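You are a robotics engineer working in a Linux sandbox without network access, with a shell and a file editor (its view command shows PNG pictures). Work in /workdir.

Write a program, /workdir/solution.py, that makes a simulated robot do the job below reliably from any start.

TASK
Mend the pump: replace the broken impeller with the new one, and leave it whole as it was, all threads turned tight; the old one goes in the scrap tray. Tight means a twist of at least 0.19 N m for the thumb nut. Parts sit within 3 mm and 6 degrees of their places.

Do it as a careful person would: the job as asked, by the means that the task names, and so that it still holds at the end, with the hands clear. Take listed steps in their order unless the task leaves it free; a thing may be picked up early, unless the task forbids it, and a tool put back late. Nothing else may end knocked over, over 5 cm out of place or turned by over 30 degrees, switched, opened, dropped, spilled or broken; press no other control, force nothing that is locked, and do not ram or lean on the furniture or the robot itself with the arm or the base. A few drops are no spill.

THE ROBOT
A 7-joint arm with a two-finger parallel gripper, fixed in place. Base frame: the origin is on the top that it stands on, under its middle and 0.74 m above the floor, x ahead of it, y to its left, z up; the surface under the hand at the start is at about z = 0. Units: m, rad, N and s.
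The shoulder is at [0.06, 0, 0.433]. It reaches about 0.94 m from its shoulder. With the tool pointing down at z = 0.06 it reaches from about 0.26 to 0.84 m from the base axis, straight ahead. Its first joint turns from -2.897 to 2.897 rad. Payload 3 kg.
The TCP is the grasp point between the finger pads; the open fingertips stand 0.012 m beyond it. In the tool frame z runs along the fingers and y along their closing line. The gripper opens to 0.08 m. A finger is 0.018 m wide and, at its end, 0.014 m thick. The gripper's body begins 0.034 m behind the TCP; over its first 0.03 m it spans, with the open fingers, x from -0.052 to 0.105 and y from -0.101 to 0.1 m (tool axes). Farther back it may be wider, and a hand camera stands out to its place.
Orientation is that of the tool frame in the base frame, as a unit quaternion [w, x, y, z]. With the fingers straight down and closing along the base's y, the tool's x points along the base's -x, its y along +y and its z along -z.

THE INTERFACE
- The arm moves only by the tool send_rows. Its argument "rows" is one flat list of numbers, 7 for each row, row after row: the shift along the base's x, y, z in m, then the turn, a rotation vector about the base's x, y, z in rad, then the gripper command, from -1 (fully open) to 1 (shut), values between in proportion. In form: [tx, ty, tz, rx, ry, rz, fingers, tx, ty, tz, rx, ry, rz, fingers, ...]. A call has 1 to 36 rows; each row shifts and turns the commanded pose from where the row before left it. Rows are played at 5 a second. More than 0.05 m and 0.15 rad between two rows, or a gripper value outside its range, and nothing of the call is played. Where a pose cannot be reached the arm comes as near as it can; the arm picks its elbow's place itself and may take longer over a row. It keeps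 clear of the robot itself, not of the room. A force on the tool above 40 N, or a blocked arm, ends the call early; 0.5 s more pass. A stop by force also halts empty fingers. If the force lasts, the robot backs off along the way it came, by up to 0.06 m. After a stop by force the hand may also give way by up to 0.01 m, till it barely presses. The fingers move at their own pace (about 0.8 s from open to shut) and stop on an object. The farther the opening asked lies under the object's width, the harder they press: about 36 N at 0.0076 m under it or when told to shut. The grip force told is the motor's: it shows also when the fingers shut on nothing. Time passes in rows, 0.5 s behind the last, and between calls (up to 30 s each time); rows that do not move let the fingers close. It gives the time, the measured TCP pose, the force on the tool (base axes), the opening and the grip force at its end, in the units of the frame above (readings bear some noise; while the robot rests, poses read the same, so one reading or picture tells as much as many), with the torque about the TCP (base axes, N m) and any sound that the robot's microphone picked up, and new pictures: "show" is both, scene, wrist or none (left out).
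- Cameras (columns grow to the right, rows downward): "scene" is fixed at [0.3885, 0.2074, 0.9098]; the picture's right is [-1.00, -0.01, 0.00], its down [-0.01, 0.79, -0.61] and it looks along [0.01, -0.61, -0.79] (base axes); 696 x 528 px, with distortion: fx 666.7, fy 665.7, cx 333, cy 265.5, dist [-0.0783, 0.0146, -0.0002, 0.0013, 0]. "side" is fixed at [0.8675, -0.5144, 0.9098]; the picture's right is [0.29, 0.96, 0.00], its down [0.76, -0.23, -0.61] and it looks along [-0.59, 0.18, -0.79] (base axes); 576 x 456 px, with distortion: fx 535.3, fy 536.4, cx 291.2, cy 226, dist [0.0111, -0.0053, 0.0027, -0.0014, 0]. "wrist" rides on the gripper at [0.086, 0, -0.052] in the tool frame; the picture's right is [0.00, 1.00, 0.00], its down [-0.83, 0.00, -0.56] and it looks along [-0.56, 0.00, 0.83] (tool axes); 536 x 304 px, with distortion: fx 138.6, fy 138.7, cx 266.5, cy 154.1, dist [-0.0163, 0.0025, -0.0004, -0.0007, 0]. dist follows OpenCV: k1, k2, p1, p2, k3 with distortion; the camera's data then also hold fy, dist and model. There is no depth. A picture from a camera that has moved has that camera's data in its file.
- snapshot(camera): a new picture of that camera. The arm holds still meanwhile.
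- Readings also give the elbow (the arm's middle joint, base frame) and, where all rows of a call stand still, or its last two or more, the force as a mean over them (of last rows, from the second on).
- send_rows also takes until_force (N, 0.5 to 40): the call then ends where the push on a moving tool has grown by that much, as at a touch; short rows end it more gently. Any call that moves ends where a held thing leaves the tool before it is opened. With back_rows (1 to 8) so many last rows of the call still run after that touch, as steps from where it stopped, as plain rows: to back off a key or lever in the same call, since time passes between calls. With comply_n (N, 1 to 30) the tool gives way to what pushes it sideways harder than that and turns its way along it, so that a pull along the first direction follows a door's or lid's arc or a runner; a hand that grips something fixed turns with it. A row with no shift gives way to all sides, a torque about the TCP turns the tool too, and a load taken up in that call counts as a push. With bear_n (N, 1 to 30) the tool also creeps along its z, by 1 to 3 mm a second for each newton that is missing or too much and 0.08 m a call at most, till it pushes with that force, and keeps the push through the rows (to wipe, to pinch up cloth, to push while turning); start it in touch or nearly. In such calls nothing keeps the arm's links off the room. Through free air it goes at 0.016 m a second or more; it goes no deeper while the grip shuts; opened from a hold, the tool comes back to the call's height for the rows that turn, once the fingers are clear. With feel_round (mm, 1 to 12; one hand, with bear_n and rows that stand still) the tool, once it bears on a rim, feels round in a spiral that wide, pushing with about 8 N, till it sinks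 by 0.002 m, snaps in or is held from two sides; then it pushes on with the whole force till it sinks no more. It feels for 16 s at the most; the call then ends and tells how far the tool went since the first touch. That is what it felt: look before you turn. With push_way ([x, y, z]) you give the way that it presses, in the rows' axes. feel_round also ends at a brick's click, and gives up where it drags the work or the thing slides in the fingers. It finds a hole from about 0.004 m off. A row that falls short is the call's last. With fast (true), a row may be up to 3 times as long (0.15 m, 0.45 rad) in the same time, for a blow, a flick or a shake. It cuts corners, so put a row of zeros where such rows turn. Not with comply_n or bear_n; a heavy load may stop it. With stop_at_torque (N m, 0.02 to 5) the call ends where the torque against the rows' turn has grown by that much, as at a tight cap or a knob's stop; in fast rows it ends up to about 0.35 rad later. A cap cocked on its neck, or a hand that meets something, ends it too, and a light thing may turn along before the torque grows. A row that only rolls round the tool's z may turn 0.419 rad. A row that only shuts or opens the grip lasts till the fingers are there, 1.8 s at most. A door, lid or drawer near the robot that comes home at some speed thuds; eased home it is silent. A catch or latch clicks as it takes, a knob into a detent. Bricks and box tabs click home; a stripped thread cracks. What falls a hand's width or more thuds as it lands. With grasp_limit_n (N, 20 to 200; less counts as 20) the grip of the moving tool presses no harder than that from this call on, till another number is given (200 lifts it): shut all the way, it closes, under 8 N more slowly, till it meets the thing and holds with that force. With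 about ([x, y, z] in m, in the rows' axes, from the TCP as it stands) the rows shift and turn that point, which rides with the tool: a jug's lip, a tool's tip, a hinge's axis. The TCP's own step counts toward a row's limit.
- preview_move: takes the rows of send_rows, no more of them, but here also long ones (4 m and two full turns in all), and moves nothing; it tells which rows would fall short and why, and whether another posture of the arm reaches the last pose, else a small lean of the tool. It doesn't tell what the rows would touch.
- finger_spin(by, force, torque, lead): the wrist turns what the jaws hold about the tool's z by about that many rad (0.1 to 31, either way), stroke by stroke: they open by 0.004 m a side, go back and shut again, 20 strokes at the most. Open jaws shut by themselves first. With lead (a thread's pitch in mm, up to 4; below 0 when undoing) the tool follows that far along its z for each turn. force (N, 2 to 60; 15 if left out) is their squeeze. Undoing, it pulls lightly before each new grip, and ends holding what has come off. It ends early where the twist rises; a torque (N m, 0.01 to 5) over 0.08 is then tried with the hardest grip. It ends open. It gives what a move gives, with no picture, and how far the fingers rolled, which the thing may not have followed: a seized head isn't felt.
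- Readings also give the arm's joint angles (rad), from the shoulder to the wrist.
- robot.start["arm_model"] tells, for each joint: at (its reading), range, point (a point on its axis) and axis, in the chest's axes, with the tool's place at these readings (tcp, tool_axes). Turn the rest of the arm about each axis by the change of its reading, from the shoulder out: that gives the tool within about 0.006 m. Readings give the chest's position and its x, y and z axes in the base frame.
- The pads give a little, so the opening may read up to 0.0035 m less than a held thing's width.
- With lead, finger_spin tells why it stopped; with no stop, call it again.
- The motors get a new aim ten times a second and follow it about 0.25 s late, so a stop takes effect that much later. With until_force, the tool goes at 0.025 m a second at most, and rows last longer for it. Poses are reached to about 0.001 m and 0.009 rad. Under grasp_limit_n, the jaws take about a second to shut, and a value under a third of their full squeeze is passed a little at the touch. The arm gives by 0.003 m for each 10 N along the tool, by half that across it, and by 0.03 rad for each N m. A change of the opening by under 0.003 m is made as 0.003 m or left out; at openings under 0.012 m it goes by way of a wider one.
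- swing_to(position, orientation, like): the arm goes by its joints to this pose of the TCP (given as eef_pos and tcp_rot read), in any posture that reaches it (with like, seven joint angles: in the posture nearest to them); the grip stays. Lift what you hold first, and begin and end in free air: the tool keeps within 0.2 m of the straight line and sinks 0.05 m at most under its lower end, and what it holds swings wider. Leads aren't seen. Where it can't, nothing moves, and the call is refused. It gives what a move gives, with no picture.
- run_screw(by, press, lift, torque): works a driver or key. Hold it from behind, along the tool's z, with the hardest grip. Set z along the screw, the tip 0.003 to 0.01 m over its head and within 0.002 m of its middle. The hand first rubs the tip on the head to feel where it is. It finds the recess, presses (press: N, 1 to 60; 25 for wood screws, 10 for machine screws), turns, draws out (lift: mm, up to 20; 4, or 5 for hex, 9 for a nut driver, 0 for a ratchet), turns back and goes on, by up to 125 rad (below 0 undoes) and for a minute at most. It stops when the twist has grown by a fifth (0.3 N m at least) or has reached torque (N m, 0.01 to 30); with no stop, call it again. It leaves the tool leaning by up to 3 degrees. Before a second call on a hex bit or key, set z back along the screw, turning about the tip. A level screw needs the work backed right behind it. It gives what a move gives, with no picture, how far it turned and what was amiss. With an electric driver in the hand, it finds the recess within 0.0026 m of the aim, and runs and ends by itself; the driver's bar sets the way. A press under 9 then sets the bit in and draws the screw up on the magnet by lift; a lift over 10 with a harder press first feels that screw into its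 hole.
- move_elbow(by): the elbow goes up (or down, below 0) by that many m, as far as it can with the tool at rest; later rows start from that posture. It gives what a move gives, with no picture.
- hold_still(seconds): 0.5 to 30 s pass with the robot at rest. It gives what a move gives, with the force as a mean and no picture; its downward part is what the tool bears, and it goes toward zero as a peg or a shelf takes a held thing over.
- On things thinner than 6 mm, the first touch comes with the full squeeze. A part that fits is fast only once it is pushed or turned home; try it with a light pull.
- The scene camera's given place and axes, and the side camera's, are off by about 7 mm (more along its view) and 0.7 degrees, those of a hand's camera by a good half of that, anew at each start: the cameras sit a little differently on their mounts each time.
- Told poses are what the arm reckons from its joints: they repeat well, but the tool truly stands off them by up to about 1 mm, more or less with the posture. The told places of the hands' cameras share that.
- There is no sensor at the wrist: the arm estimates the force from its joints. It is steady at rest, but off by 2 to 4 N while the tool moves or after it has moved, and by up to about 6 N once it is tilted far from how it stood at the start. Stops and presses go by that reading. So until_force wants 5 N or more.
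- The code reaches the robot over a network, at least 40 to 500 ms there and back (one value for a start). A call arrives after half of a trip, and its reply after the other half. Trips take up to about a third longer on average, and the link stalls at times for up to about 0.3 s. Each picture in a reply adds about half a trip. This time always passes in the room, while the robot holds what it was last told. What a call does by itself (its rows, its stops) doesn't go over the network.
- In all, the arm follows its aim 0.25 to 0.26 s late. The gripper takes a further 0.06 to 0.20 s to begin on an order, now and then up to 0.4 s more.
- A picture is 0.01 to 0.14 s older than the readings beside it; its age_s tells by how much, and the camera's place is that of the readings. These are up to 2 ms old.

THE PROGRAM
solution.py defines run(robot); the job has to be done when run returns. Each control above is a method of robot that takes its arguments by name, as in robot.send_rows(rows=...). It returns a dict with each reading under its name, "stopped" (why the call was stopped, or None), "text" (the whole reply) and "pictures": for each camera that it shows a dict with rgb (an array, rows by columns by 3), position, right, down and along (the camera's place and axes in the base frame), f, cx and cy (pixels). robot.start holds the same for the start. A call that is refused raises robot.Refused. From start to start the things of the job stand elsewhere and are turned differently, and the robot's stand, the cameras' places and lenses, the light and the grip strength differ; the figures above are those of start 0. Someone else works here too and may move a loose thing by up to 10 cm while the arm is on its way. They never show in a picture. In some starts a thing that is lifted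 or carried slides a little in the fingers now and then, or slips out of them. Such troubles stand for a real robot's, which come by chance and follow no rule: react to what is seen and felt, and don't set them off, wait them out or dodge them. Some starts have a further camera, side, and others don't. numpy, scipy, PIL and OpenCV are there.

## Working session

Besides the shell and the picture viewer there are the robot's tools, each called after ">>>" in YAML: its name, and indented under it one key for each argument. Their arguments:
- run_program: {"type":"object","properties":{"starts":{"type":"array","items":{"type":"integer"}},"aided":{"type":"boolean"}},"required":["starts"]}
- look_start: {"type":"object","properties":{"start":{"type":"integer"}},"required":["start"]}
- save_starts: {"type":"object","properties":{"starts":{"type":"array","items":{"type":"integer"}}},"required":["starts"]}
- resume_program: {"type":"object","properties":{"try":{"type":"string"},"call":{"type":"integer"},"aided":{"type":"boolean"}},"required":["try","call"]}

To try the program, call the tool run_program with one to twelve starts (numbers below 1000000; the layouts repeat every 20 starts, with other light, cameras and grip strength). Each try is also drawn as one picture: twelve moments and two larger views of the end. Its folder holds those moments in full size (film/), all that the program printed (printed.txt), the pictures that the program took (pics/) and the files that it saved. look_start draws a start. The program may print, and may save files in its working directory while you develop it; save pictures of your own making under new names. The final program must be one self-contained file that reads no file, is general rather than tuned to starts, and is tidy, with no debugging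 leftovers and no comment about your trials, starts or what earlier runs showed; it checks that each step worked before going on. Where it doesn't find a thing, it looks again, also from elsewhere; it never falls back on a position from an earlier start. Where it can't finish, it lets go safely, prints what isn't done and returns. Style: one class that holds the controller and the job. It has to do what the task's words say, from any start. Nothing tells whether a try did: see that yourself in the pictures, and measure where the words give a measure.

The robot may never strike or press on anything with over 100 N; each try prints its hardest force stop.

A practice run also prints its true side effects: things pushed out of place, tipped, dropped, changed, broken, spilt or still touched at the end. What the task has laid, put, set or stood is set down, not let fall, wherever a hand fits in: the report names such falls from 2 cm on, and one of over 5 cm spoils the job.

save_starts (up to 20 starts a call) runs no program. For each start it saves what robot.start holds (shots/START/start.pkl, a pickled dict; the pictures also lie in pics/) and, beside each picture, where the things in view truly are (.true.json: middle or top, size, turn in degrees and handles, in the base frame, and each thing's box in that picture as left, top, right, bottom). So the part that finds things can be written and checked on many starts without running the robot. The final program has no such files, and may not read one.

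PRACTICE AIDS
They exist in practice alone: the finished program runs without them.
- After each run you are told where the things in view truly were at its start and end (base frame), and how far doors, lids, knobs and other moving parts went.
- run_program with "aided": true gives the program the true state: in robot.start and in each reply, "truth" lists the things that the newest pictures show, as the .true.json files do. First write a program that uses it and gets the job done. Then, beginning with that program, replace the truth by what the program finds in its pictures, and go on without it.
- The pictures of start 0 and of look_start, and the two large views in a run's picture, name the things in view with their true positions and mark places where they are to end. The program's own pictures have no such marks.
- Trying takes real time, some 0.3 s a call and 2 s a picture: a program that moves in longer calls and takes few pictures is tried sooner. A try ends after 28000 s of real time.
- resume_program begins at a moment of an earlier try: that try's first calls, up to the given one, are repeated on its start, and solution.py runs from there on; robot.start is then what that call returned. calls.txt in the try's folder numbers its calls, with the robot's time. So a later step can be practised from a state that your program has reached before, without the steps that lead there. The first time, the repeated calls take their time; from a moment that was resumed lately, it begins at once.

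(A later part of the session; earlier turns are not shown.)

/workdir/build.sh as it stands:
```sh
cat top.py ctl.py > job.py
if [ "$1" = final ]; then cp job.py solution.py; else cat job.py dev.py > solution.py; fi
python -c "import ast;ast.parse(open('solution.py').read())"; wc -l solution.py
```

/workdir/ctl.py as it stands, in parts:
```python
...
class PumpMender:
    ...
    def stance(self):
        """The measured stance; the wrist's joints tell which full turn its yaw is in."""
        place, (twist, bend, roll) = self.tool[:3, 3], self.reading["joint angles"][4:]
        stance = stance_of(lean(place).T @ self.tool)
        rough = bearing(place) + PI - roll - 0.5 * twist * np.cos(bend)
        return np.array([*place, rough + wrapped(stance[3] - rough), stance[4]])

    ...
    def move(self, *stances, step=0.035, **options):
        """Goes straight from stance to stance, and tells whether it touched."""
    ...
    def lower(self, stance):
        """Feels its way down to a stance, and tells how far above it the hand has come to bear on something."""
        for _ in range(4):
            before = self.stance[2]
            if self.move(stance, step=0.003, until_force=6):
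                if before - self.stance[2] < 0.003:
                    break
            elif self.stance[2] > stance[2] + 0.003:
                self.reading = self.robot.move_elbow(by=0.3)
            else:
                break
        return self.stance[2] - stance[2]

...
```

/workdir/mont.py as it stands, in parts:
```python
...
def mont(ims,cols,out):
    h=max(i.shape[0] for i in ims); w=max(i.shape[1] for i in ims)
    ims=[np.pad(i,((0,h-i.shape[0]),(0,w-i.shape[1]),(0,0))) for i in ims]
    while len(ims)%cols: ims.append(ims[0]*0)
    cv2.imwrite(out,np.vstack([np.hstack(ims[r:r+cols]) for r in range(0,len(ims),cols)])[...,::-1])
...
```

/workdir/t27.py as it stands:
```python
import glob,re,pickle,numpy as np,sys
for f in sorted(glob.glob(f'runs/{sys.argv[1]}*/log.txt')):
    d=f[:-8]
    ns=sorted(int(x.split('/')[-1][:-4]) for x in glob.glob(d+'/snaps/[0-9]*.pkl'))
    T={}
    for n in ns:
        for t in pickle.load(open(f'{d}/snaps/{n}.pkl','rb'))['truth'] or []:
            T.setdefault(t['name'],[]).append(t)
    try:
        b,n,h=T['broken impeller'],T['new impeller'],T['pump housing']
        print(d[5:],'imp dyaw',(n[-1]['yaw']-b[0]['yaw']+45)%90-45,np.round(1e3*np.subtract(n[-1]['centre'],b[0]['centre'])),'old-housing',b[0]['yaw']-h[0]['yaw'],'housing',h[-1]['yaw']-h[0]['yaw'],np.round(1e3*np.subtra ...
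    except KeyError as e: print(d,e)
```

```bash
cd /workdir && cat top.py
```

```text
"""Mends the pump: thumb nuts and housing off, broken impeller to the scrap tray, new one in, all back on and tight.

Things are modelled as sets of convex prisms. They are found in the pictures by colour, measured by their edges, and
fitted by touch. A stance of the hand is (x, y, z, yaw, pitch), with the fingers pointing down at pitch 0.
"""
from contextlib import suppress
from itertools import product
from operator import itemgetter
from types import SimpleNamespace

import cv2
import numpy as np
from scipy.ndimage import maximum_filter
from scipy.spatial.transform import Rotation

PI = np.pi
by_score = itemgetter(0)

# Materials: log brightness, log(R/G) and log(B/G) against the bench top, then how far each may stray.
TOP, WHITE, BLACK, WOOD, RED, BRASS, BLUE, ANY = range(8)
TONES = np.array([
    [[-0.2, 0.01, 0.00], [1.5, 0.08, 0.13]],
    [[0.30, 0.18, 0.11], [1.0, 0.07, 0.16]],
    [[-0.95, 0.16, 0.09], [0.7, 0.10, 0.19]],
    [[-0.1, 0.36, -0.16], [1.5, 0.13, 0.17]],
    [[-0.3, 1.05, 0.03], [1.5, 0.40, 0.22]],
    [[-0.6, 0.35, -0.75], [1.0, 0.28, 0.42]],
    [[-0.5, -0.12, 0.48], [1.0, 0.20, 0.25]]], np.float32)


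def placed(x=0.0, y=0.0, z=0.0, yaw=0.0, pitch=0.0, roll=0.0):
    """The 4 x 4 pose with this origin and these angles."""
    pose = np.eye(4)
    pose[:3, :3] = Rotation.from_euler("ZYX", [yaw, pitch, roll]).as_matrix()
    pose[:3, 3] = x, y, z
    return pose


def apply(pose, points):
    return np.asarray(points) @ pose[:3, :3].T + pose[:3, 3]


def heading(pose):
    return np.arctan2(pose[1, 0], pose[0, 0])


def wrapped(angle, period=2 * PI):
    return (angle + period / 2) % period - period / 2


def prism(foot, head, material, smooth=False):
    """A convex solid between two polygons, which run counter-clockwise as seen from its head."""
    return np.array([foot, head], float), material, smooth


def disc(radius, z0, z1, material, x=0.0):
    ring = [(x + radius * np.cos(a), radius * np.sin(a)) for a in np.arange(20) * PI / 10]
    return prism([(*p, z0) for p in ring], [(*p, z1) for p in ring], material, True)


def block(x0, x1, y0, y1, z0, z1, material=ANY):
    ring = [(x0, y0), (x1, y0), (x1, y1), (x0, y1)]
    return prism([(*p, z0) for p in ring], [(*p, z1) for p in ring], material)


def moved(pose, solids):
    return [(apply(pose, rings), material, smooth) for rings, material, smooth in solids]


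def corners(solids):
    return np.vstack([rings.reshape(-1, 3) for rings, _, _ in solids])


def skin(solids):
    """Points all along the solids' edges."""
    return np.vstack([np.linspace(rings, other, count).reshape(-1, 3) for rings, _, smooth in solids
                      for other, count in ((rings[::-1], 13), (np.roll(rings, 1, 1), 1 if smooth else 21))])


def faces(rings):
    """Outward normals and offsets of a prism's faces: its sides, then its foot and its head."""
    foot, head = rings
    along = np.roll(foot, -1, 0) - foot
    axis = np.cross(along[0], along[1])
    normals = np.vstack([np.cross(along, head - foot), -axis, axis])
    normals /= np.linalg.norm(normals, axis=1)[:, None]
    return normals, np.sum(normals * np.vstack([foot, foot[0], head[0]]), 1)


def cast(eye, targets, solids, shrink=0.0):
    """How far each ray from the eye gets (1 is at its target) and the material that it meets."""
    rays = targets - eye
    depth, met = np.full(len(rays), np.inf), np.full(len(rays), TOP)
    for rings, material, _ in solids:
        normals, offsets = faces(rings)
        rate = rays @ normals.T + 1e-12
        t = (offsets - shrink - normals @ eye) / rate
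        enter = np.where(rate < 0, t, 0).max(1)
        hit = (enter < np.where(rate > 0, t, np.inf).min(1)) & (enter < depth)
        depth[hit], met[hit] = enter[hit], material
    return depth, met


def outline(eye, solids, spacing):
    """Evenly spaced points on the edges that face the eye, and the edges' directions there."""
    starts, ends = [], []
    for rings, _, smooth in solids:
        normals, offsets = faces(rings)
        front = normals @ eye > offsets
        side, before = front[:-2], np.roll(front[:-2], 1)
        upright = side != before if smooth else side | before
        starts += [rings[0][side | front[-2]], rings[1][side | front[-1]], rings[0][upright]]
        ends += [np.roll(rings[0], -1, 0)[side | front[-2]], np.roll(rings[1], -1, 0)[side | front[-1]], rings[1][upright]]
    starts, steps = np.vstack(starts), np.vstack(ends) - np.vstack(starts)
    lengths = np.linalg.norm(steps, axis=1)
    run = np.cumsum(lengths)
    at = np.arange(spacing / 2, run[-1], spacing)
    edge = np.searchsorted(run, at)
    ways = steps[edge] / lengths[edge, None]
    return starts[edge] + ways * (at - run[edge] + lengths[edge])[:, None], ways


def impeller(material, vanes):
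    """A disc and a hub, with a pair of opposite vanes at each of these yaws."""
    vane = [block(-0.0202, 0.0202, -0.0014, 0.0014, 0.002, 0.014, material)]
    hub = [disc(0.0204, 0, 0.002, material), disc(0.0076, 0.002, 0.025, material), disc(0.0031, 0.023, 0.0252, ANY)]
    return hub + [solid for yaw in vanes for solid in moved(placed(yaw=yaw), vane)]


def gripper(gap):
    """Fingers and body in the tool frame."""
    solids = [block(-0.034, 0.034, -0.104, 0.104, -0.11, -0.034)]
    tip = block(-0.0105, 0.0105, gap / 2 - 0.001, gap / 2 + 0.015, -0.008, 0.0125)
    root = block(-0.013, 0.013, gap / 2 + 0.002, gap / 2 + 0.03, -0.034, 0)
    finger = [tip, prism(root[0][0], tip[0][0], ANY)]
    return solids + finger + moved(placed(yaw=PI), finger)


# The things of the job. Each stands on its own z = 0; the pump's x runs through both studs.
STUD = 0.054
NUT = [disc(0.0086, 0, 0.034, BRASS), disc(0.0131, 0.034, 0.0483, BLACK)]
HOUSING = [disc(0.0293, 0, 0.035, WHITE), disc(0.0152, 0.035, 0.06, WHITE), disc(0.0119, 0.059, 0.0602, ANY),
           block(-STUD, STUD, -0.0088, 0.0088, 0, 0.0058, WHITE),
           disc(0.0121, 0, 0.006, WHITE, STUD), disc(0.0121, 0, 0.006, WHITE, -STUD),
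           *moved(placed(z=0.0182, roll=PI / 2), [disc(0.0109, 0.026, 0.0572, WHITE)])]
MOTOR = [block(-0.0894, 0.0894, -0.0594, 0.0594, 0, 0.013, WOOD), block(-0.033, 0.033, -0.027, 0.027, 0.013, 0.045),
         block(-0.021, 0.021, 0.027, 0.051, 0.018, 0.042, BLUE), disc(0.0322, 0.045, 0.06, BLACK),
         block(-0.065, 0.065, -0.0114, 0.0114, 0.054, 0.0598, BLACK)]
NEW_IMPELLER, OLD_IMPELLER = impeller(WHITE, (0, PI / 2)), impeller(WOOD, (0,))
PUMP = MOTOR + moved(placed(z=0.06), HOUSING) + moved(placed(STUD, 0, 0.066), NUT) + moved(placed(-STUD, 0, 0.066), NUT)
TRAY = [block(-0.0635, 0.0635, -0.049, 0.049, 0, 0.0245, RED)]
TRAY_WALLS = [block(-0.0635, 0.0635, -0.049, 0.049, 0, 0.004, RED)] + [
    solid for yaw in (0, PI) for solid in moved(placed(yaw=yaw), [block(0.058, 0.0635, -0.049, 0.049, 0, 0.0245, RED),
                                                                   block(-0.0635, 0.0635, 0.043, 0.049, 0, 0.0245, RED)])]
LEAFLET = moved(placed(y=-0.076, roll=-0.521), [block(-0.21, 0.21, -0.001, 0.001, 0, 0.303, WHITE)])


def make_view(picture, hand=(), mount=np.eye(4)):
    """A picture with its camera, how like each material its pixels are, and which of them the hand leaves open."""
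    rgb = picture["rgb"].astype(np.float32) + 8
    logs = cv2.GaussianBlur(np.log(rgb), (0, 0), 0.6)
    tone = np.dstack([logs.mean(2), logs[..., 0] - logs[..., 1], logs[..., 2] - logs[..., 1]])
    tone -= np.median(tone[(tone[..., 1] < 0) & (tone[..., 1] + tone[..., 2] < -0.26)], 0)
    likeness = np.array([1 / (1 + np.sum(((tone - middle) / width) ** 2, 2) ** 3) for middle, width in TONES])
    likeness /= likeness.sum(0) - np.minimum(likeness[WHITE], likeness[BLACK]) + 0.05
    camera = np.eye(4)
    camera[:3] = np.transpose([picture[key] for key in ("right", "down", "along", "position")])
    camera[:3, :3] = Rotation.from_matrix(camera[:3, :3]).as_matrix()
    view = dict(camera=camera @ mount, focal=np.array([picture["f"], picture.get("fy", picture["f"])]),
                middle=np.array([picture["cx"], picture["cy"]]), dist=np.array(picture.get("dist", np.zeros(5))),
                rgb=cv2.GaussianBlur(rgb, (0, 0), 0.6))
    view["open"] = np.isinf(trace(view, hand)[0]).astype(np.float32)
    return {**view, "likeness": likeness * view["open"]}


def trace(view, solids):
    """For each pixel, how far ahead of the camera it meets the solids, and their material there."""
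    height, width = view["rgb"].shape[:2]
    grid = (np.dstack(np.indices((height, width))[::-1])[::2, ::2] + 0.5 - view["middle"]) / view["focal"]
    rays = np.insert(cv2.undistortPoints(grid.reshape(-1, 1, 2), np.eye(3), view["dist"])[:, 0], 2, 1, 1)
    return [np.kron(each.reshape(grid.shape[:2]), np.ones((2, 2), int))[:height, :width]
            for each in cast(view["camera"][:3, 3], apply(view["camera"], rays), solids)]


def against(view, solids):
    """The view with these known solids counted as bare bench, so that only what is strange to them stands out."""
    depth, met = trace(view, solids)
    expected = met == np.arange(ANY)[:, None, None]
    likeness = view["likeness"] * np.where(expected, np.float32(0.2), np.float32(1))
    likeness[TOP] = np.sum(view["likeness"] * expected, 0)
    known = met != ANY
    return {**view, "likeness": likeness * known, "open": view["open"] * known, "depth": np.float32(depth.clip(0, 9))}


def project(view, points):
    """The pixels at which the view shows these points."""
    local = (points - view["camera"][:3, 3]) @ view["camera"][:3, :3]
    x, y = np.moveaxis(local[..., :2] / np.maximum(local[..., 2:], 1e-4), -1, 0)
    k1, k2, p1, p2, k3 = view["dist"]
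    r2 = np.minimum(x * x + y * y, 1.3 * np.sum((view["middle"] / view["focal"]) ** 2))
    radial = 1 + r2 * (k1 + r2 * (k2 + r2 * k3))
    u = x * radial + 2 * p1 * np.clip(x * y, -r2, r2) + p2 * (r2 + 2 * np.minimum(x * x, r2))
    v = y * radial + 2 * p2 * np.clip(x * y, -r2, r2) + p1 * (r2 + 2 * np.minimum(y * y, r2))
    return np.stack([u, v], -1) * view["focal"] + view["middle"]


def sample(image, pixels):
    """The image at a two-dimensional array of pixels; 0 outside it."""
    return cv2.remap(image, np.clip(pixels, -99, 9999).astype(np.float32), None, cv2.INTER_LINEAR)


def in_sight(view, points, solids):
    """Which points lie in the picture, clear of the hand and not behind these solids."""
    depth, _ = cast(view["camera"][:3, 3], points, solids, 1e-4)
    return (depth > 1) & (sample(view["open"], project(view, points)[None])[0] > 0.9)


def edges(view, solids, others, reach):
    """Visible edge points of the solids, their normals in the picture, where the picture has them, and how clearly."""
    eye = view["camera"][:3, 3]
    points, ways = outline(eye, solids, 1.5 * np.linalg.norm(corners(solids).mean(0) - eye) / view["focal"][0])
    seen = in_sight(view, points, [*solids, *others])
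    points, ways = points[seen], ways[seen]
    pixels = project(view, points)
    if not len(points):
        return points, pixels, pixels, np.zeros(0)
    normals = (project(view, points + 1e-4 * ways) - pixels)[:, ::-1] * (1, -1)
    normals /= np.linalg.norm(normals, axis=1)[:, None] + 1e-12
    steps = np.arange(-reach - 1, reach + 1.1, 0.25)
    lines = pixels[:, None] + normals[:, None] * steps[:, None]
    across, unhidden = sample(view["rgb"], lines), sample(view["open"], lines) > 0.9
    change = (across[:, 6:] - across[:, :-6]) / across.mean((1, 2))[:, None, None]
    slope = np.linalg.norm(change - 0.7 * change.mean(2, keepdims=True), axis=2) / 0.15
    before, here, after, steps = slope[:, :-2], slope[:, 1:-1], slope[:, 2:], steps[4:-4]
    clarity = np.minimum(here, 1) * (here >= np.maximum(before, after)) * unhidden[:, 8:] * unhidden[:, :-8]
    best = np.arange(len(points)), np.argmax(clarity * np.exp(-(steps / reach) ** 2), 1)
    between = (before - after)[best] / np.minimum((before - 2 * here + after)[best], -1e-6)
    return points, normals, pixels + normals * (steps[best[1]] + 0.125 * np.clip(between, -1, 1))[:, None], clarity[best]


def fit(views, solids, pose_of, spread, reaches=(3, 2, 1.5, 1.5), others=(), mount_of=lambda p: np.eye(4)):
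    """Lays the solids' edges on the pictures'. Gives the parameters, each held near 0 by its spread, and the share that fits."""
    p = np.zeros(len(spread))

    def remounted(q):
        return [{**view, "camera": view["camera"] @ mount_of(q)} for view in views]

    def misses(q):
        step = pose_of(q) @ np.linalg.inv(pose_of(p))
        return np.concatenate([np.sum((project(view, apply(step, points)) - seen) * normals, 1)
                               for view, (points, normals, seen, _) in zip(remounted(q), found)])

    for reach in reaches:
        found = [edges(view, moved(pose_of(p), solids), others, reach) for view in remounted(p)]
        clarity = np.concatenate([match[3] for match in found])
        if len(clarity) < 20:
            return p, 0.0
        miss = left = misses(p)
        slopes = np.transpose([misses(p + 0.01 * step) - miss for step in np.diag(spread)]) / 0.01
        for _ in range(5):
            weighted = slopes.T * clarity / (1 + (left / (0.3 * reach)) ** 2)
            change = -np.linalg.solve(weighted @ slopes + 3 * np.eye(len(p)), weighted @ miss + 3 * p / spread)
            left = miss + slopes @ change
        p = p + change * spread
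    return p, float(np.mean(clarity / (1 + (left / 0.7) ** 2)))


def extent(solids):
    return np.ptp(corners(solids), axis=0).max()


def match(views, solids, size, shifts=np.zeros((1, 3))):
    """How well the colours on both sides of the solids' edges agree with them, from 0 to 1, for each shift."""
    sums, counts, wanted = np.zeros((ANY, len(shifts))), np.zeros((ANY, len(shifts))), np.zeros(ANY)
    for view in views:
        eye = view["camera"][:3, 3]
        points, ways = outline(eye, solids, size / 14)
        across = np.cross(points - eye, ways)
        across *= size / (np.linalg.norm(across, axis=1)[:, None] + 1e-12)
        points = np.vstack([points + across * step for step in (-0.1, -0.04, 0.04, 0.1)])
        _, materials = cast(eye, points, solids)
        for material in set(materials) - {ANY}:
            pixels = project(view, points[materials == material] + shifts[:, None])
            sums[material] += sample(view["likeness"][material], pixels).sum(1)
            counts[material] += sample(view["open"], pixels).sum(1)
            wanted[material] += pixels.shape[1]
    shares = (sums + 0.02 * wanted[:, None] + 0.02) / (0.8 * counts + 0.22 * wanted[:, None] + 1)
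    weights = np.sqrt(wanted[1:]) + 1e-6
    return shares[TOP] ** 0.4 * np.exp(0.6 * weights @ np.log(shares[1:]) / weights.sum())


def right_way_round(views, solids, pose):
    """This pose or its half turn, whichever agrees better with the pixels in which the two differ."""
    poses, votes = (pose, pose @ placed(yaw=PI)), np.zeros(2)
    for view in views:
        met = np.array([trace(view, moved(each, solids))[1] for each in poses])
        telling = (met[0] != met[1]) & (met.max(0) < ANY)
        votes += np.take_along_axis(view["likeness"][:, telling], met[:, telling], 0).sum(1)
    return poses[votes.argmax()]


def sweep(views, solids, place, span, yaws):
    """The best colour match within span of a place and among these yaws, as (score, x, y, yaw)."""
    ticks = np.linspace(-span, span, 9)
    shifts = np.array([(x, y, 0) for x in ticks for y in ticks])
    found = []
    for yaw in yaws:
        scores = match(views, moved(placed(*place, 0, yaw), solids), extent(solids), shifts)
        found.append((scores.max(), *(place + shifts[scores.argmax(), :2]), yaw))
    return max(found)


def blobs(view, solids, material, others=(), count=5):
    """The places on the bench where a patch of this material and about this size has bare top round it."""
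    cell = 0.004
    ticks = np.arange(-0.9, 0.9, cell)
    x, y = np.meshgrid(ticks, ticks)
    height = np.mean(corners([solid for solid in solids if solid[1] == material])[:, 2])
    pixels = project(view, np.dstack([x, y, np.full_like(x, height)]))
    inner, outer = int(0.5 * extent(solids) / cell) | 1, int(1.3 * extent(solids) / cell + 6) | 1
    patch, top = (sample(view["likeness"][m], pixels) for m in (material, TOP))
    score = cv2.blur(patch, (inner, inner)) * cv2.blur(top, (outer, outer)) ** 2 * (np.abs(np.hypot(x, y) - 0.52) < 0.38)
    peaks = np.argwhere((score == cv2.dilate(score, np.ones((2 * inner + 1,) * 2))) & (score > 0.03))
    places = ticks[peaks[np.argsort(-score[tuple(peaks.T)]), ::-1]]
    return places[in_sight(view, np.insert(places, 2, height, 1), others)][:count] if len(places) else []


def settle(views, solids, period, places, others=(), keep=5):
    """Looks for the solids, standing on the bench near each place. Gives (score, pose) for the likeliest, best first."""
    size, found = extent(solids), []
    yaws = np.arange(0, period - 1e-6, PI / 12) if period else np.zeros(1)
    for _, x, y, yaw in sorted((sweep(views, solids, place, 0.3 * size, yaws) for place in places), reverse=True)[:keep]:
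        _, x, y, yaw = sweep(views, solids, np.array((x, y)), 0.12 * size, yaw + PI / 36 * np.arange(-3, 4) if period else yaws)
        wide = min(round(0.04 * size * views[0]["focal"][0] / np.linalg.norm(views[0]["camera"][:3, 3] - (x, y, 0))), 6)
        reaches, fits = (max(3, 2 * wide), max(2, wide), 2, 1.5, 1.5), []
        for turn in yaws if period < PI else [0.0]:
            def pose_of(p):
                return placed(x + p[0], y + p[1], 0, yaw + turn + p[2] * bool(period))
            p, share = fit(views, solids, pose_of, (size / 10, size / 10, 0.1), reaches, others)
            fits.append((share, pose_of(p)))
        share, pose = max(fits, key=by_score)
        found.append((share * match(views, moved(pose, solids), size)[0], pose))
    return sorted(found, key=by_score, reverse=True)


def clumps(views, solids, material, middle, span):
    """(score, place) for the spots in space near middle where all views agree on a patch of this material and size."""
    cell = 0.005
    ticks = np.arange(-span, span, cell)
    grid = np.stack(np.meshgrid(middle[0] + ticks, middle[1] + ticks, np.arange(0.012, 0.115, 0.012)), -1)
    inner, outer = int(0.4 * extent(solids) / cell) | 1, int(1.3 * extent(solids) / cell + 4) | 1
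    votes, count = np.log(0.05), 1
    for view in views:
        pixels = project(view, grid).reshape(len(grid), -1, 2)
        images = view["likeness"][material], view["likeness"][TOP], view["open"], view["depth"]
        patch, top, unhidden, depth = (sample(image, pixels).reshape(grid.shape[:3]) for image in images)
        seen = unhidden * (depth > (grid - view["camera"][:3, 3]) @ view["camera"][:3, 2])
        bare = (cv2.blur(top, (outer, outer)) + 0.01) / (cv2.blur(unhidden, (outer, outer)) + 0.02)
        votes, count = votes + seen * np.log(cv2.blur(patch, (inner, inner)) * bare + 0.02), count + seen
    score = np.exp(votes / count) * (count > 2.5)
    peaks = (score == maximum_filter(score, (2 * inner + 3, 2 * inner + 3, 7))) & (score > 0.06)
    return sorted(zip(score[peaks], grid[peaks]), key=by_score, reverse=True)


def refine(views, solids, period, pose, others):
    """Fits the solids freely, from about this pose. Gives (score, pose); sinking into the bench spoils the score."""
    size, middle = extent(solids), corners(solids)[:, 2].mean()

    def pose_of(p):
        return pose @ placed(p[0], p[1], p[2] + middle, p[3] * bool(period), p[4], p[5]) @ placed(z=-middle)

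    p, share = fit(views, solids, pose_of, (size / 10,) * 3 + (0.15,) * 3, (5, 4, 3, 2, 2, 1.5, 1.5), others)
    solids = moved(pose_of(p), solids)
    return share * match(views, solids, size)[0] / (1 + (min(corners(solids)[:, 2].min(), 0) / 0.006) ** 4), pose_of(p)


def tumbled(views, solids, material, period, place, others):
    """Looks for the solids lying any way round, with their patch of this material near a place. Gives (score, pose)."""
    size, found = extent(solids), []
    centre = placed(*-corners([solid for solid in solids if solid[1] == material]).mean(0))
    cube = np.indices((5, 5, 5)).reshape(3, -1).T - 2

    def shifted(pose, step):
        there = moved(pose @ centre, solids)
        shifts = cube * step + (0, 0, max(-corners(there)[:, 2].min() + step, 0))
        scores = match(views, there, size, shifts)
        return scores.max(), placed(*shifts[scores.argmax()]) @ pose

    for tilt in np.arange(7) * PI / 6:
        ways = np.linspace(0, 2 * PI, max(round(12 * np.sin(tilt)), 1), endpoint=False)
        spins = np.arange(0, max(period - 0.01, 0.01), PI / 6)
        tries = [shifted(placed(*place, way, tilt) @ placed(yaw=spin), size / 12) for way in ways for spin in spins]
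        for _, pose in sorted(tries, key=by_score, reverse=True)[:2]:
            for angle in (0.26, 0.26, 0.13):
                turns = [np.zeros(3), *np.eye(3) * angle, *np.eye(3) * -angle]
                pose = max((shifted(pose @ placed(0, 0, 0, *turn), size * angle / 8) for turn in turns), key=by_score)[1]
            found.append(refine(views, solids, period, pose @ centre, others))
    return max(found, key=by_score)
```

```bash
cd /workdir && python - <<'E'
s=open('ctl.py').read()
a='''        for _ in range(4):
            before = self.stance[2]
            if self.move(stance, step=0.003, until_force=6):'''
b='''        for step in (0.0025, 0.0015, 0.0015, 0.0015):
            before = self.stance[2]
            if self.move(stance, step=step, until_force=6):'''
assert s.count(a)==1
open('ctl.py','w').write(s.replace(a,b))
E
cp ctl.py ctl_v11.py; sh build.sh final; cp solution.py final_v2.py; python -m pyflakes solution.py 2>&1 | head; grep -n "open(\|pickle\|truth" solution.py
```

```text
1264 solution.py
python3.13: No module named pyflakes
```

>>> run_program:
  starts: [140,141,142,143,144,145,146,147,148,149,150,151]

```text
start 140: the program ran to its end; ended at 644 s after 370 calls; force stops 0; side effects: none; picture: runs/031_start140/film.png
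truly, at the start (base frame, m): new impeller middle [0.48, -0.314, 0.013], turned 127.0 degrees; pump housing middle [0.427, -0.421, 0.09], turned 135.0 degrees; thumb nut middle [0.455, -0.47, 0.091], turned 135.0 degrees; thumb nut middle [0.379, -0.393, 0.091], turned 135.0 degrees; scrap top [0.114, -0.214, 0.004], turned 124.0 degrees; scrap tray middle [0.114, -0.214, 0.013], turned 124.0 degrees
truly, at the end (base frame, m): new impeller middle [0.417, -0.431, 0.077], turned -135.0 degrees; pump housing middle [0.427, -0.421, 0.09], turned 135.0 degrees; thumb nut middle [0.455, -0.47, 0.091], turned 58.0 degrees; thumb nut middle [0.379, -0.393, 0.091], turned 48.0 degrees; broken impeller middle [0.113, -0.221, 0.017], turned -146.0 degrees; scrap top [0.114, -0.214, 0.004], turned 124.0 degrees; leaflet middle [0.274, -0.672, 0.133], turned 130.0 degrees
Mishap: the thumb nut slipped out of the fingers.
The pump is mended.

start 141: the program ran to its end; ended at 696 s after 354 calls; force stops 0; side effects: none; picture: runs/031_start141/film.png
truly, at the start (base frame, m): new impeller middle [0.387, 0.311, 0.013], turned 56.0 degrees; pump housing middle [0.563, 0.286, 0.09], turned -135.0 degrees; thumb nut middle [0.611, 0.314, 0.091], turned -135.0 degrees; thumb nut middle [0.535, 0.238, 0.091], turned -135.0 degrees; scrap top [0.425, 0.121, 0.004], turned -122.0 degrees; scrap tray middle [0.425, 0.121, 0.013], turned -122.0 degrees
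truly, at the end (base frame, m): new impeller middle [0.573, 0.276, 0.077], turned 45.0 degrees; pump housing middle [0.563, 0.286, 0.09], turned -135.0 degrees; thumb nut middle [0.611, 0.314, 0.091], turned -137.0 degrees; thumb nut middle [0.535, 0.238, 0.091], turned 160.0 degrees; broken impeller middle [0.435, 0.123, 0.017], turned -151.0 degrees; scrap top [0.425, 0.121, 0.004], turned -122.0 degrees; leaflet middle [0.695, -0.002, 0.133], turned -139.0 degrees; scrap tray middle [0.425, 0.121, 0.013], turned -122.0 degrees
The pump is mended.

start 142: the program ran to its end; ended at 624 s after 379 calls; force stops 0; side effects: none; picture: runs/031_start142/film.png
truly, at the start (base frame, m): new impeller middle [0.217, -0.316, 0.013], turned 126.0 degrees; pump housing middle [0.321, -0.457, 0.09], turned 135.0 degrees; thumb nut middle [0.349, -0.505, 0.091], turned 135.0 degrees; thumb nut middle [0.273, -0.429, 0.091], turned 135.0 degrees; scrap top [0.005, -0.274, 0.004], turned 124.0 degrees
truly, at the end (base frame, m): new impeller middle [0.311, -0.467, 0.077], turned 135.0 degrees; pump housing middle [0.321, -0.457, 0.09], turned 135.0 degrees; thumb nut middle [0.349, -0.505, 0.091], turned 70.0 degrees; thumb nut middle [0.273, -0.429, 0.091], turned 131.0 degrees; broken impeller middle [0.002, -0.281, 0.017], turned 95.0 degrees; scrap top [0.005, -0.274, 0.004], turned 124.0 degrees; leaflet middle [0.097, -0.669, 0.133], turned 150.0 degrees
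Mishap: the thumb nut slipped out of the fingers.
The pump is mended.

start 143: the program ran to its end; ended at 586 s after 355 calls; force stops 0; side effects: none; picture: runs/031_start143/film.png
truly, at the start (base frame, m): new impeller middle [0.189, 0.413, 0.013], turned 115.0 degrees; pump housing middle [0.351, 0.498, 0.09], turned -135.0 degrees; thumb nut middle [0.399, 0.526, 0.091], turned -135.0 degrees; thumb nut middle [0.322, 0.45, 0.091], turned -135.0 degrees; scrap top [0.107, 0.321, 0.004], turned -147.0 degrees; scrap tray middle [0.107, 0.321, 0.013], turned -147.0 degrees
truly, at the end (base frame, m): new impeller middle [0.36, 0.488, 0.077], turned 136.0 degrees; pump housing middle [0.35, 0.497, 0.09], turned -135.0 degrees; thumb nut middle [0.399, 0.526, 0.091], turned 143.0 degrees; thumb nut middle [0.322, 0.45, 0.091], turned 135.0 degrees; broken impeller middle [0.109, 0.328, 0.017], turned -11.0 degrees; scrap top [0.107, 0.321, 0.004], turned -147.0 degrees; leaflet middle [0.649, 0.264, 0.133], turned -141.0 degrees
The pump is mended.

start 144: the program ran to its end; ended at 680 s after 346 calls; force stops 0; side effects: none; picture: runs/031_start144/film.png
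truly, at the start (base frame, m): new impeller middle [0.466, 0.122, 0.013], turned 177.0 degrees; pump housing middle [0.563, 0.286, 0.09], turned -135.0 degrees; thumb nut middle [0.611, 0.314, 0.091], turned -135.0 degrees; thumb nut middle [0.535, 0.238, 0.091], turned -135.0 degrees; scrap top [0.354, -0.007, 0.004], turned -133.0 degrees; scrap tray middle [0.354, -0.007, 0.013], turned -133.0 degrees; leaflet middle [0.808, 0.082, 0.133], turned -145.0 degrees
truly, at the end (base frame, m): new impeller middle [0.573, 0.275, 0.077], turned -138.0 degrees; pump housing middle [0.563, 0.286, 0.09], turned -135.0 degrees; thumb nut middle [0.611, 0.314, 0.091], turned 174.0 degrees; thumb nut middle [0.535, 0.238, 0.091], turned 143.0 degrees; broken impeller middle [0.362, -0.009, 0.017], turned -162.0 degrees; scrap top [0.354, -0.007, 0.004], turned -133.0 degrees; leaflet middle [0.808, 0.082, 0.133], turned -145.0 degrees
The pump is mended.

start 145: the program ran to its end; ended at 629 s after 353 calls; force stops 0; side effects: none; picture: runs/031_start145/film.png
truly, at the start (base frame, m): new impeller middle [0.345, -0.329, 0.013], turned 151.0 degrees; pump housing middle [0.25, -0.457, 0.09], turned 135.0 degrees; thumb nut middle [0.279, -0.505, 0.091], turned 135.0 degrees; thumb nut middle [0.202, -0.429, 0.091], turned 135.0 degrees; scrap top [0.032, -0.205, 0.004], turned 140.0 degrees; leaflet middle [0.044, -0.648, 0.133], turned 116.0 degrees
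truly, at the end (base frame, m): new impeller middle [0.241, -0.467, 0.077], turned 44.0 degrees; pump housing middle [0.25, -0.457, 0.09], turned 135.0 degrees; thumb nut middle [0.279, -0.505, 0.091], turned 74.0 degrees; thumb nut middle [0.202, -0.429, 0.091], turned 109.0 degrees; broken impeller middle [0.031, -0.21, 0.017], turned -138.0 degrees; scrap top [0.032, -0.205, 0.004], turned 140.0 degrees; leaflet middle [0.044, -0.648, 0.133], turned 116.0 degrees
The pump is mended.

start 146: the program ran to its end; ended at 676 s after 370 calls; force stops 0; side effects: none; picture: runs/031_start146/film.png
truly, at the start (base frame, m): new impeller middle [0.484, -0.298, 0.013], turned -60.0 degrees; pump housing middle [0.5, -0.096, 0.09], turned 180.0 degrees; thumb nut middle [0.554, -0.11, 0.091], turned 180.0 degrees; thumb nut middle [0.446, -0.11, 0.091], turned 180.0 degrees; scrap top [0.186, -0.181, 0.004], turned 146.0 degrees
truly, at the end (base frame, m): new impeller middle [0.5, -0.11, 0.077], turned -87.0 degrees; pump housing middle [0.5, -0.096, 0.09], turned 179.0 degrees; thumb nut middle [0.554, -0.11, 0.091], turned 110.0 degrees; thumb nut middle [0.446, -0.11, 0.091], turned 106.0 degrees; broken impeller middle [0.188, -0.186, 0.017], turned 151.0 degrees; scrap top [0.186, -0.181, 0.004], turned 146.0 degrees; leaflet middle [0.507, -0.486, 0.133], turned 175.0 degrees
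The pump is mended.

start 147: the program ran to its end; ended at 741 s after 431 calls; force stops 0; side effects: none; picture: runs/031_start147/film.png
truly, at the start (base frame, m): new impeller middle [0.553, -0.228, 0.013], turned -51.0 degrees; pump housing middle [0.5, -0.096, 0.09], turned 180.0 degrees; thumb nut middle [0.554, -0.11, 0.091], turned 180.0 degrees; thumb nut middle [0.446, -0.11, 0.091], turned 180.0 degrees; scrap top [0.252, -0.105, 0.004], turned 44.0 degrees
truly, at the end (base frame, m): new impeller middle [0.5, -0.11, 0.077], turned -91.0 degrees; pump housing middle [0.5, -0.097, 0.09], turned 180.0 degrees; thumb nut middle [0.554, -0.11, 0.091], turned 111.0 degrees; thumb nut middle [0.446, -0.11, 0.091], turned 107.0 degrees; broken impeller middle [0.259, -0.109, 0.017], turned -159.0 degrees; scrap top [0.252, -0.105, 0.004], turned 44.0 degrees; scrap tray middle [0.252, -0.105, 0.013], turned 44.0 degrees
Mishap: the thumb nut is not where it was.
The pump is mended.

start 148: the program ran to its end; ended at 640 s after 378 calls; force stops 0; side effects: none; picture: runs/031_start148/film.png
truly, at the start (base frame, m): new impeller middle [0.335, -0.324, 0.013], turned -176.0 degrees; pump housing middle [0.321, -0.457, 0.09], turned 135.0 degrees; thumb nut middle [0.349, -0.505, 0.091], turned 135.0 degrees; thumb nut middle [0.273, -0.429, 0.091], turned 135.0 degrees; scrap top [0.126, -0.341, 0.004], turned 101.0 degrees; leaflet middle [0.141, -0.722, 0.133], turned 130.0 degrees; scrap tray middle [0.126, -0.341, 0.013], turned 101.0 degrees
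truly, at the end (base frame, m): new impeller middle [0.311, -0.467, 0.077], turned -45.0 degrees; pump housing middle [0.321, -0.457, 0.09], turned 135.0 degrees; thumb nut middle [0.349, -0.505, 0.091], turned 76.0 degrees; thumb nut middle [0.273, -0.429, 0.091], turned 116.0 degrees; broken impeller middle [0.126, -0.351, 0.017], turned 123.0 degrees; scrap top [0.126, -0.341, 0.004], turned 101.0 degrees; leaflet middle [0.141, -0.722, 0.133], turned 130.0 degrees; scrap tray middle [0.126, -0.341, 0.013], turned 101.0 degrees
Mishap: the thumb nut is not where it should be.
The pump is mended.

start 149: the program ran to its end; ended at 643 s after 385 calls; force stops 0; side effects: none; picture: runs/031_start149/film.png
truly, at the start (base frame, m): new impeller middle [0.302, -0.535, 0.013], turned 169.0 degrees; pump housing middle [0.392, -0.457, 0.09], turned 135.0 degrees; thumb nut middle [0.42, -0.505, 0.091], turned 135.0 degrees; thumb nut middle [0.344, -0.429, 0.091], turned 135.0 degrees; scrap top [0.175, -0.397, 0.004], turned 136.0 degrees; leaflet middle [0.077, -0.595, 0.133], turned 126.0 degrees; scrap tray middle [0.175, -0.397, 0.013], turned 136.0 degrees
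truly, at the end (base frame, m): new impeller middle [0.382, -0.467, 0.077], turned 134.0 degrees; pump housing middle [0.392, -0.458, 0.09], turned 135.0 degrees; thumb nut middle [0.42, -0.505, 0.091], turned -40.0 degrees; thumb nut middle [0.344, -0.429, 0.091], turned 42.0 degrees; broken impeller middle [0.177, -0.406, 0.017], turned 105.0 degrees; scrap top [0.175, -0.397, 0.004], turned 136.0 degrees; scrap tray middle [0.175, -0.397, 0.013], turned 136.0 degrees; leaflet middle [0.077, -0.595, 0.133], turned 126.0 degrees
Mishap: the thumb nut is not where it was.
The pump is mended.

start 150: the program ran to its end; ended at 665 s after 357 calls; force stops 0; side effects: none; picture: runs/031_start150/film.png
truly, at the start (base frame, m): new impeller middle [0.235, -0.379, 0.013], turned 147.0 degrees; pump housing middle [0.392, -0.457, 0.09], turned 135.0 degrees; thumb nut middle [0.42, -0.505, 0.091], turned 135.0 degrees; thumb nut middle [0.344, -0.429, 0.091], turned 135.0 degrees; scrap top [0.27, -0.169, 0.004], turned 124.0 degrees; leaflet middle [0.056, -0.576, 0.133], turned 123.0 degrees; scrap tray middle [0.27, -0.169, 0.013], turned 124.0 degrees
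truly, at the end (base frame, m): new impeller middle [0.382, -0.467, 0.077], turned 135.0 degrees; pump housing middle [0.391, -0.456, 0.09], turned 135.0 degrees; thumb nut middle [0.42, -0.505, 0.091], turned 143.0 degrees; thumb nut middle [0.344, -0.429, 0.091], turned 42.0 degrees; broken impeller middle [0.277, -0.174, 0.017], turned 139.0 degrees; scrap top [0.27, -0.169, 0.004], turned 124.0 degrees; leaflet middle [0.056, -0.576, 0.133], turned 123.0 degrees
The pump is mended.

start 151: the program ran to its end; ended at 670 s after 365 calls; force stops 0; side effects: none; picture: runs/031_start151/film.png
truly, at the start (base frame, m): new impeller middle [0.262, -0.288, 0.013], turned 39.0 degrees; pump housing middle [0.392, -0.457, 0.09], turned 135.0 degrees; thumb nut middle [0.42, -0.505, 0.091], turned 135.0 degrees; thumb nut middle [0.344, -0.429, 0.091], turned 135.0 degrees; scrap top [0.137, -0.202, 0.004], turned 131.0 degrees
truly, at the end (base frame, m): new impeller middle [0.381, -0.467, 0.077], turned 48.0 degrees; pump housing middle [0.391, -0.457, 0.09], turned 135.0 degrees; thumb nut middle [0.42, -0.505, 0.091], turned 63.0 degrees; thumb nut middle [0.344, -0.429, 0.091], turned 44.0 degrees; broken impeller middle [0.14, -0.209, 0.017], turned -147.0 degrees; scrap top [0.137, -0.202, 0.004], turned 131.0 degrees; leaflet middle [0.127, -0.657, 0.133], turned 123.0 degrees
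The pump is mended.
```

View /workdir/runs/031_start148/film.png

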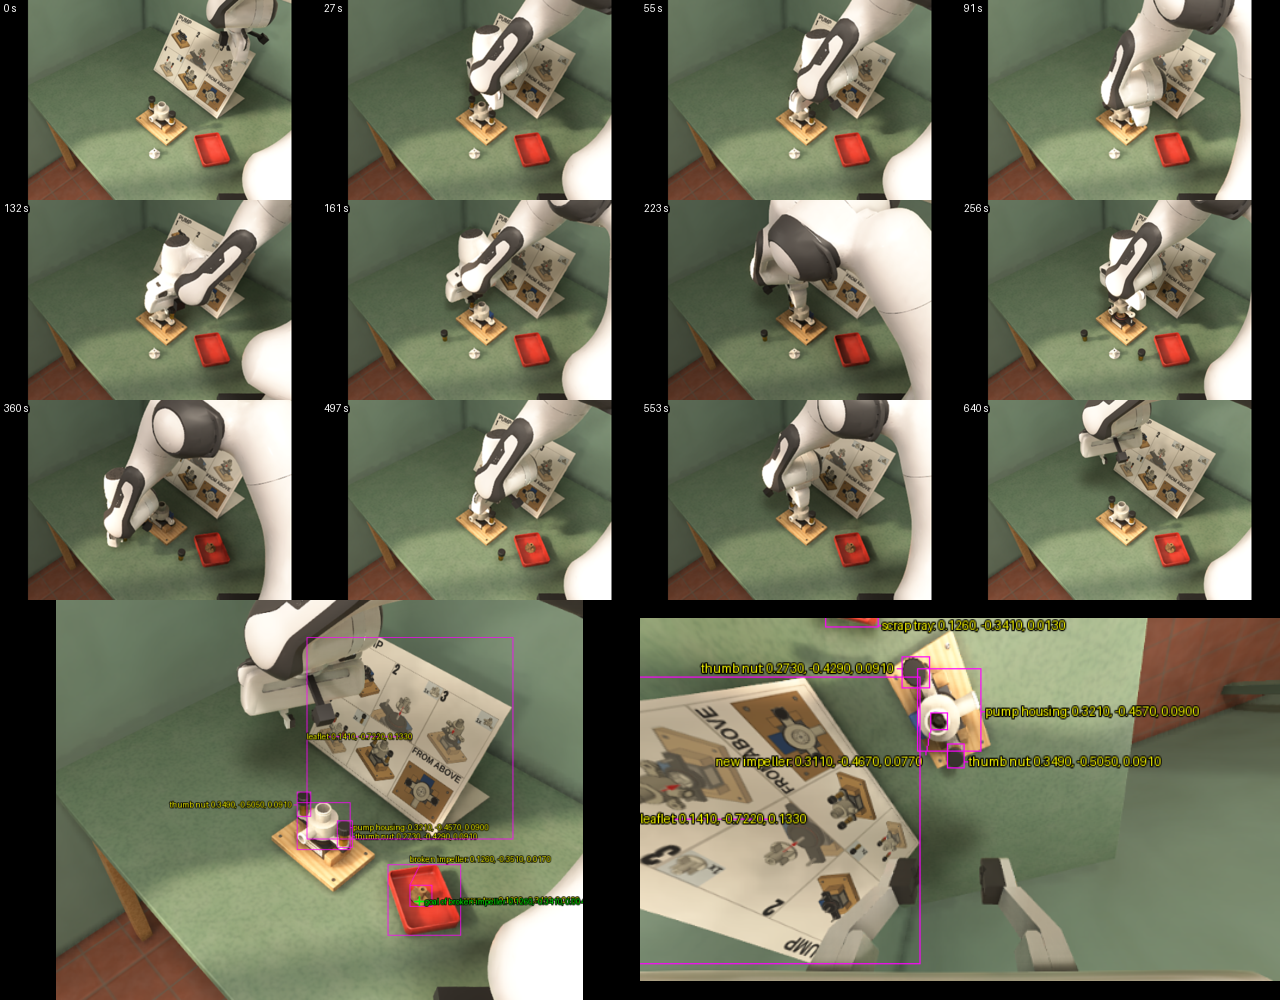

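```bash
cd /workdir && ls runs/031_start148 runs/031_start148/pics | head -80; cat runs/031_start148/printed.txt; tail -70 runs/031_start148/calls.txt | cut -c1-200; python t27.py 031 2>&1 | tail -15
```

```text
runs/031_start148:
calls.txt
film
film.png
pics
printed.txt
solution.py

runs/031_start148/pics:
000_scene.json
000_scene.png
000_side.json
000_side.png
000_wrist.json
000_wrist.png
002_scene.json
002_scene.png
003_wrist.json
003_wrist.png
004_side.json
004_side.png
009_wrist.json
009_wrist.png
010_scene.json
010_scene.png
011_side.json
011_side.png
012_wrist.json
012_wrist.png
014_wrist.json
014_wrist.png
017_wrist.json
017_wrist.png
020_wrist.json
020_wrist.png
022_wrist.json
022_wrist.png
025_wrist.json
025_wrist.png
026_scene.json
026_scene.png
027_wrist.json
027_wrist.png
028_side.json
028_side.png
029_scene.json
029_scene.png
030_wrist.json
030_wrist.png
031_side.json
031_side.png
089_wrist.json
089_wrist.png
090_scene.json
090_scene.png
091_wrist.json
091_wrist.png
092_side.json
092_side.png
101_wrist.json
101_wrist.png
154_wrist.json
154_wrist.png
155_scene.json
155_scene.png
156_wrist.json
156_wrist.png
157_side.json
157_side.png
165_wrist.json
165_wrist.png
172_wrist.json
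172_wrist.png
173_scene.json
173_scene.png
174_wrist.json
174_wrist.png
175_side.json
175_side.png
182_wrist.json
Mishap: the thumb nut is not where it should be.
The pump is mended.
309 534.9 s send_rows
310 535.0 s snapshot
311 536.0 s send_rows
312 538.0 s send_rows
313 539.0 s send_rows
314 540.0 s send_rows
315 541.2 s send_rows
316 541.2 s snapshot
317 542.8 s send_rows
318 543.6 s send_rows
319 546.6 s send_rows
320 548.5 s send_rows
321 549.3 s send_rows
322 550.5 s send_rows
323 553.4 s send_rows
324 554.8 s send_rows
325 557.8 s send_rows
326 558.6 s send_rows
327 559.8 s send_rows
328 562.7 s send_rows
329 563.7 s send_rows
330 566.7 s send_rows
331 567.4 s send_rows
332 568.6 s send_rows
333 571.7 s send_rows
334 573.1 s send_rows
335 576.0 s send_rows
336 576.8 s send_rows
337 578.0 s send_rows
338 581.0 s send_rows
339 582.8 s send_rows
340 585.8 s send_rows
341 586.6 s send_rows
342 587.6 s send_rows
343 590.5 s send_rows
344 591.5 s send_rows
345 594.5 s send_rows
346 595.3 s send_rows
347 596.2 s send_rows
348 599.2 s send_rows
349 600.6 s send_rows
350 603.8 s send_rows
351 604.5 s send_rows
352 605.7 s send_rows
353 608.7 s send_rows
354 610.1 s send_rows
355 613.0 s send_rows
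356 614.0 s send_rows
357 615.0 s send_rows
358 618.0 s send_rows
359 619.0 s send_rows
360 621.9 s send_rows
361 622.7 s send_rows
362 623.9 s send_rows
363 625.2 s send_rows
364 626.0 s send_rows
365 627.4 s send_rows
366 628.2 s send_rows
367 629.1 s send_rows
368 630.5 s send_rows
369 631.3 s send_rows
370 632.2 s send_rows
371 633.0 s send_rows
372 634.0 s send_rows
373 634.8 s send_rows
374 635.7 s send_rows
375 636.9 s send_rows
376 637.0 s snapshot
377 638.2 s send_rows
378 640.3 s send_rows
```

```bash
cd /workdir && for s in 140 142 147 148 149; do echo "== $s"; ls runs/031_start$s/pics | grep png | sed 's/.png//' | tr '\n' ' '; echo; done; cat mont.py
```

```text
== 140
000_scene 000_side 000_wrist 001_scene 002_wrist 003_side 008_wrist 009_scene 010_side 011_wrist 013_wrist 016_wrist 019_wrist 021_wrist 024_wrist 025_scene 026_wrist 027_side 028_scene 029_wrist 030_side 088_wrist 089_scene 090_wrist 091_side 100_wrist 153_wrist 154_scene 155_wrist 156_side 164_wrist 171_wrist 172_scene 173_wrist 174_side 181_wrist 189_wrist 190_wrist 198_wrist 199_wrist 203_wrist 207_wrist 211_wrist 218_wrist 220_wrist 224_wrist 229_wrist 235_wrist 238_wrist 242_wrist 248_scene 249_wrist 250_side 252_wrist 254_wrist 257_wrist 261_wrist 265_wrist 269_wrist 277_wrist 336_wrist 339_wrist 343_wrist 347_wrist 353_wrist 412_wrist 
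== 142
000_scene 000_side 000_wrist 001_scene 002_wrist 003_side 008_wrist 009_scene 010_side 011_wrist 013_wrist 016_wrist 019_wrist 021_wrist 024_wrist 025_scene 026_wrist 027_side 028_scene 029_wrist 030_side 087_wrist 088_scene 089_wrist 090_side 098_wrist 154_scene 155_wrist 156_side 160_wrist 162_wrist 164_wrist 183_wrist 184_scene 185_wrist 186_side 193_wrist 200_wrist 201_scene 202_wrist 203_side 210_wrist 218_wrist 219_wrist 227_wrist 228_wrist 230_wrist 234_wrist 239_wrist 245_wrist 247_wrist 251_wrist 256_wrist 262_wrist 265_wrist 269_wrist 273_wrist 279_wrist 343_wrist 345_wrist 350_wrist 354_wrist 360_wrist 420_wrist 
== 147
000_scene 000_side 000_wrist 001_scene 002_wrist 003_side 008_wrist 009_scene 010_side 011_wrist 013_wrist 016_wrist 019_wrist 021_wrist 024_wrist 025_scene 026_wrist 027_side 028_scene 029_wrist 030_side 087_wrist 088_scene 089_wrist 090_side 098_wrist 151_wrist 152_scene 153_wrist 154_side 162_wrist 169_wrist 170_scene 171_wrist 172_side 179_wrist 187_wrist 188_wrist 196_wrist 197_wrist 199_wrist 204_wrist 208_wrist 214_wrist 218_wrist 222_wrist 226_wrist 233_wrist 235_wrist 239_wrist 244_wrist 250_wrist 334_wrist 336_wrist 340_scene 341_wrist 342_side 344_wrist 346_wrist 349_wrist 356_wrist 357_scene 358_wrist 359_side 368_scene 369_wrist 370_side 373_wrist 375_wrist 378_wrist 387_wrist 388_scene 389_wrist 390_side 399_wrist 402_wrist 406_wrist 411_wrist 417_wrist 473_wrist 
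== 148
000_scene 000_side 000_wrist 002_scene 003_wrist 004_side 009_wrist 010_scene 011_side 012_wrist 014_wrist 017_wrist 020_wrist 022_wrist 025_wrist 026_scene 027_wrist 028_side 029_scene 030_wrist 031_side 089_wrist 090_scene 091_wrist 092_side 101_wrist 154_wrist 155_scene 156_wrist 157_side 165_wrist 172_wrist 173_scene 174_wrist 175_side 182_wrist 190_wrist 191_wrist 199_wrist 200_wrist 202_wrist 207_wrist 212_wrist 220_wrist 222_wrist 226_wrist 231_wrist 237_wrist 239_wrist 244_wrist 248_wrist 254_wrist 312_wrist 315_scene 316_wrist 317_side 319_wrist 321_wrist 323_wrist 342_wrist 347_wrist 351_wrist 357_wrist 420_wrist 
== 149
000_scene 000_side 000_wrist 001_scene 002_wrist 003_side 008_wrist 009_scene 010_side 011_wrist 013_wrist 016_wrist 019_wrist 021_wrist 024_wrist 025_scene 026_wrist 027_side 028_scene 029_wrist 030_side 088_wrist 089_scene 090_wrist 091_side 100_wrist 153_wrist 154_scene 155_wrist 156_side 164_wrist 171_wrist 172_scene 173_wrist 174_side 181_wrist 189_wrist 190_wrist 198_wrist 199_wrist 201_wrist 205_wrist 210_wrist 217_wrist 220_wrist 224_wrist 228_wrist 235_wrist 237_wrist 241_wrist 246_wrist 252_wrist 313_wrist 315_wrist 319_scene 320_wrist 321_side 323_wrist 326_wrist 329_wrist 338_wrist 339_scene 340_wrist 341_side 350_wrist 353_wrist 357_wrist 362_wrist 368_wrist 427_wrist 
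import pickle,cv2,numpy as np,sys
def mont(ims,cols,out):
    h=max(i.shape[0] for i in ims); w=max(i.shape[1] for i in ims)
    ims=[np.pad(i,((0,h-i.shape[0]),(0,w-i.shape[1]),(0,0))) for i in ims]
    while len(ims)%cols: ims.append(ims[0]*0)
    cv2.imwrite(out,np.vstack([np.hstack(ims[r:r+cols]) for r in range(0,len(ims),cols)])[...,::-1])
def crop(im,x0,y0,x1,y1,k): return cv2.resize(im[y0:y1,x0:x1],None,fx=k,fy=k,interpolation=cv2.INTER_CUBIC)
def load(run,cam='wrist'): return [l for l in pickle.load(open(f'runs/{run}/log.pkl','rb')) if l['cam']==cam]
```

```bash
cd /workdir && python - <<'E'
import cv2,numpy as np
from mont import mont
L=[(140,'242_wrist'),(140,'248_scene'),(140,'252_wrist'),(142,'154_scene'),(142,'160_wrist'),(142,'164_wrist'),
(147,'336_wrist'),(147,'340_scene'),(147,'368_scene'),(148,'312_wrist'),(148,'315_scene'),(148,'319_wrist'),(149,'315_wrist'),(149,'319_scene'),(149,'323_wrist')]
ims=[]
for s,n in L:
    im=cv2.imread(f'runs/031_start{s}/pics/{n}.png')[...,::-1].copy()
    im=cv2.resize(im,(536,int(im.shape[0]*536/im.shape[1])))
    if im.shape[0]>330:
        o=(im.shape[0]-330)//2; im=im[o:o+330].copy()
    cv2.putText(im,f'{s} {n}',(5,18),0,0.6,(255,255,0),2)
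    ims.append(im)
mont(ims,3,'v/m031.png')
E
```

```text
(no output)
```

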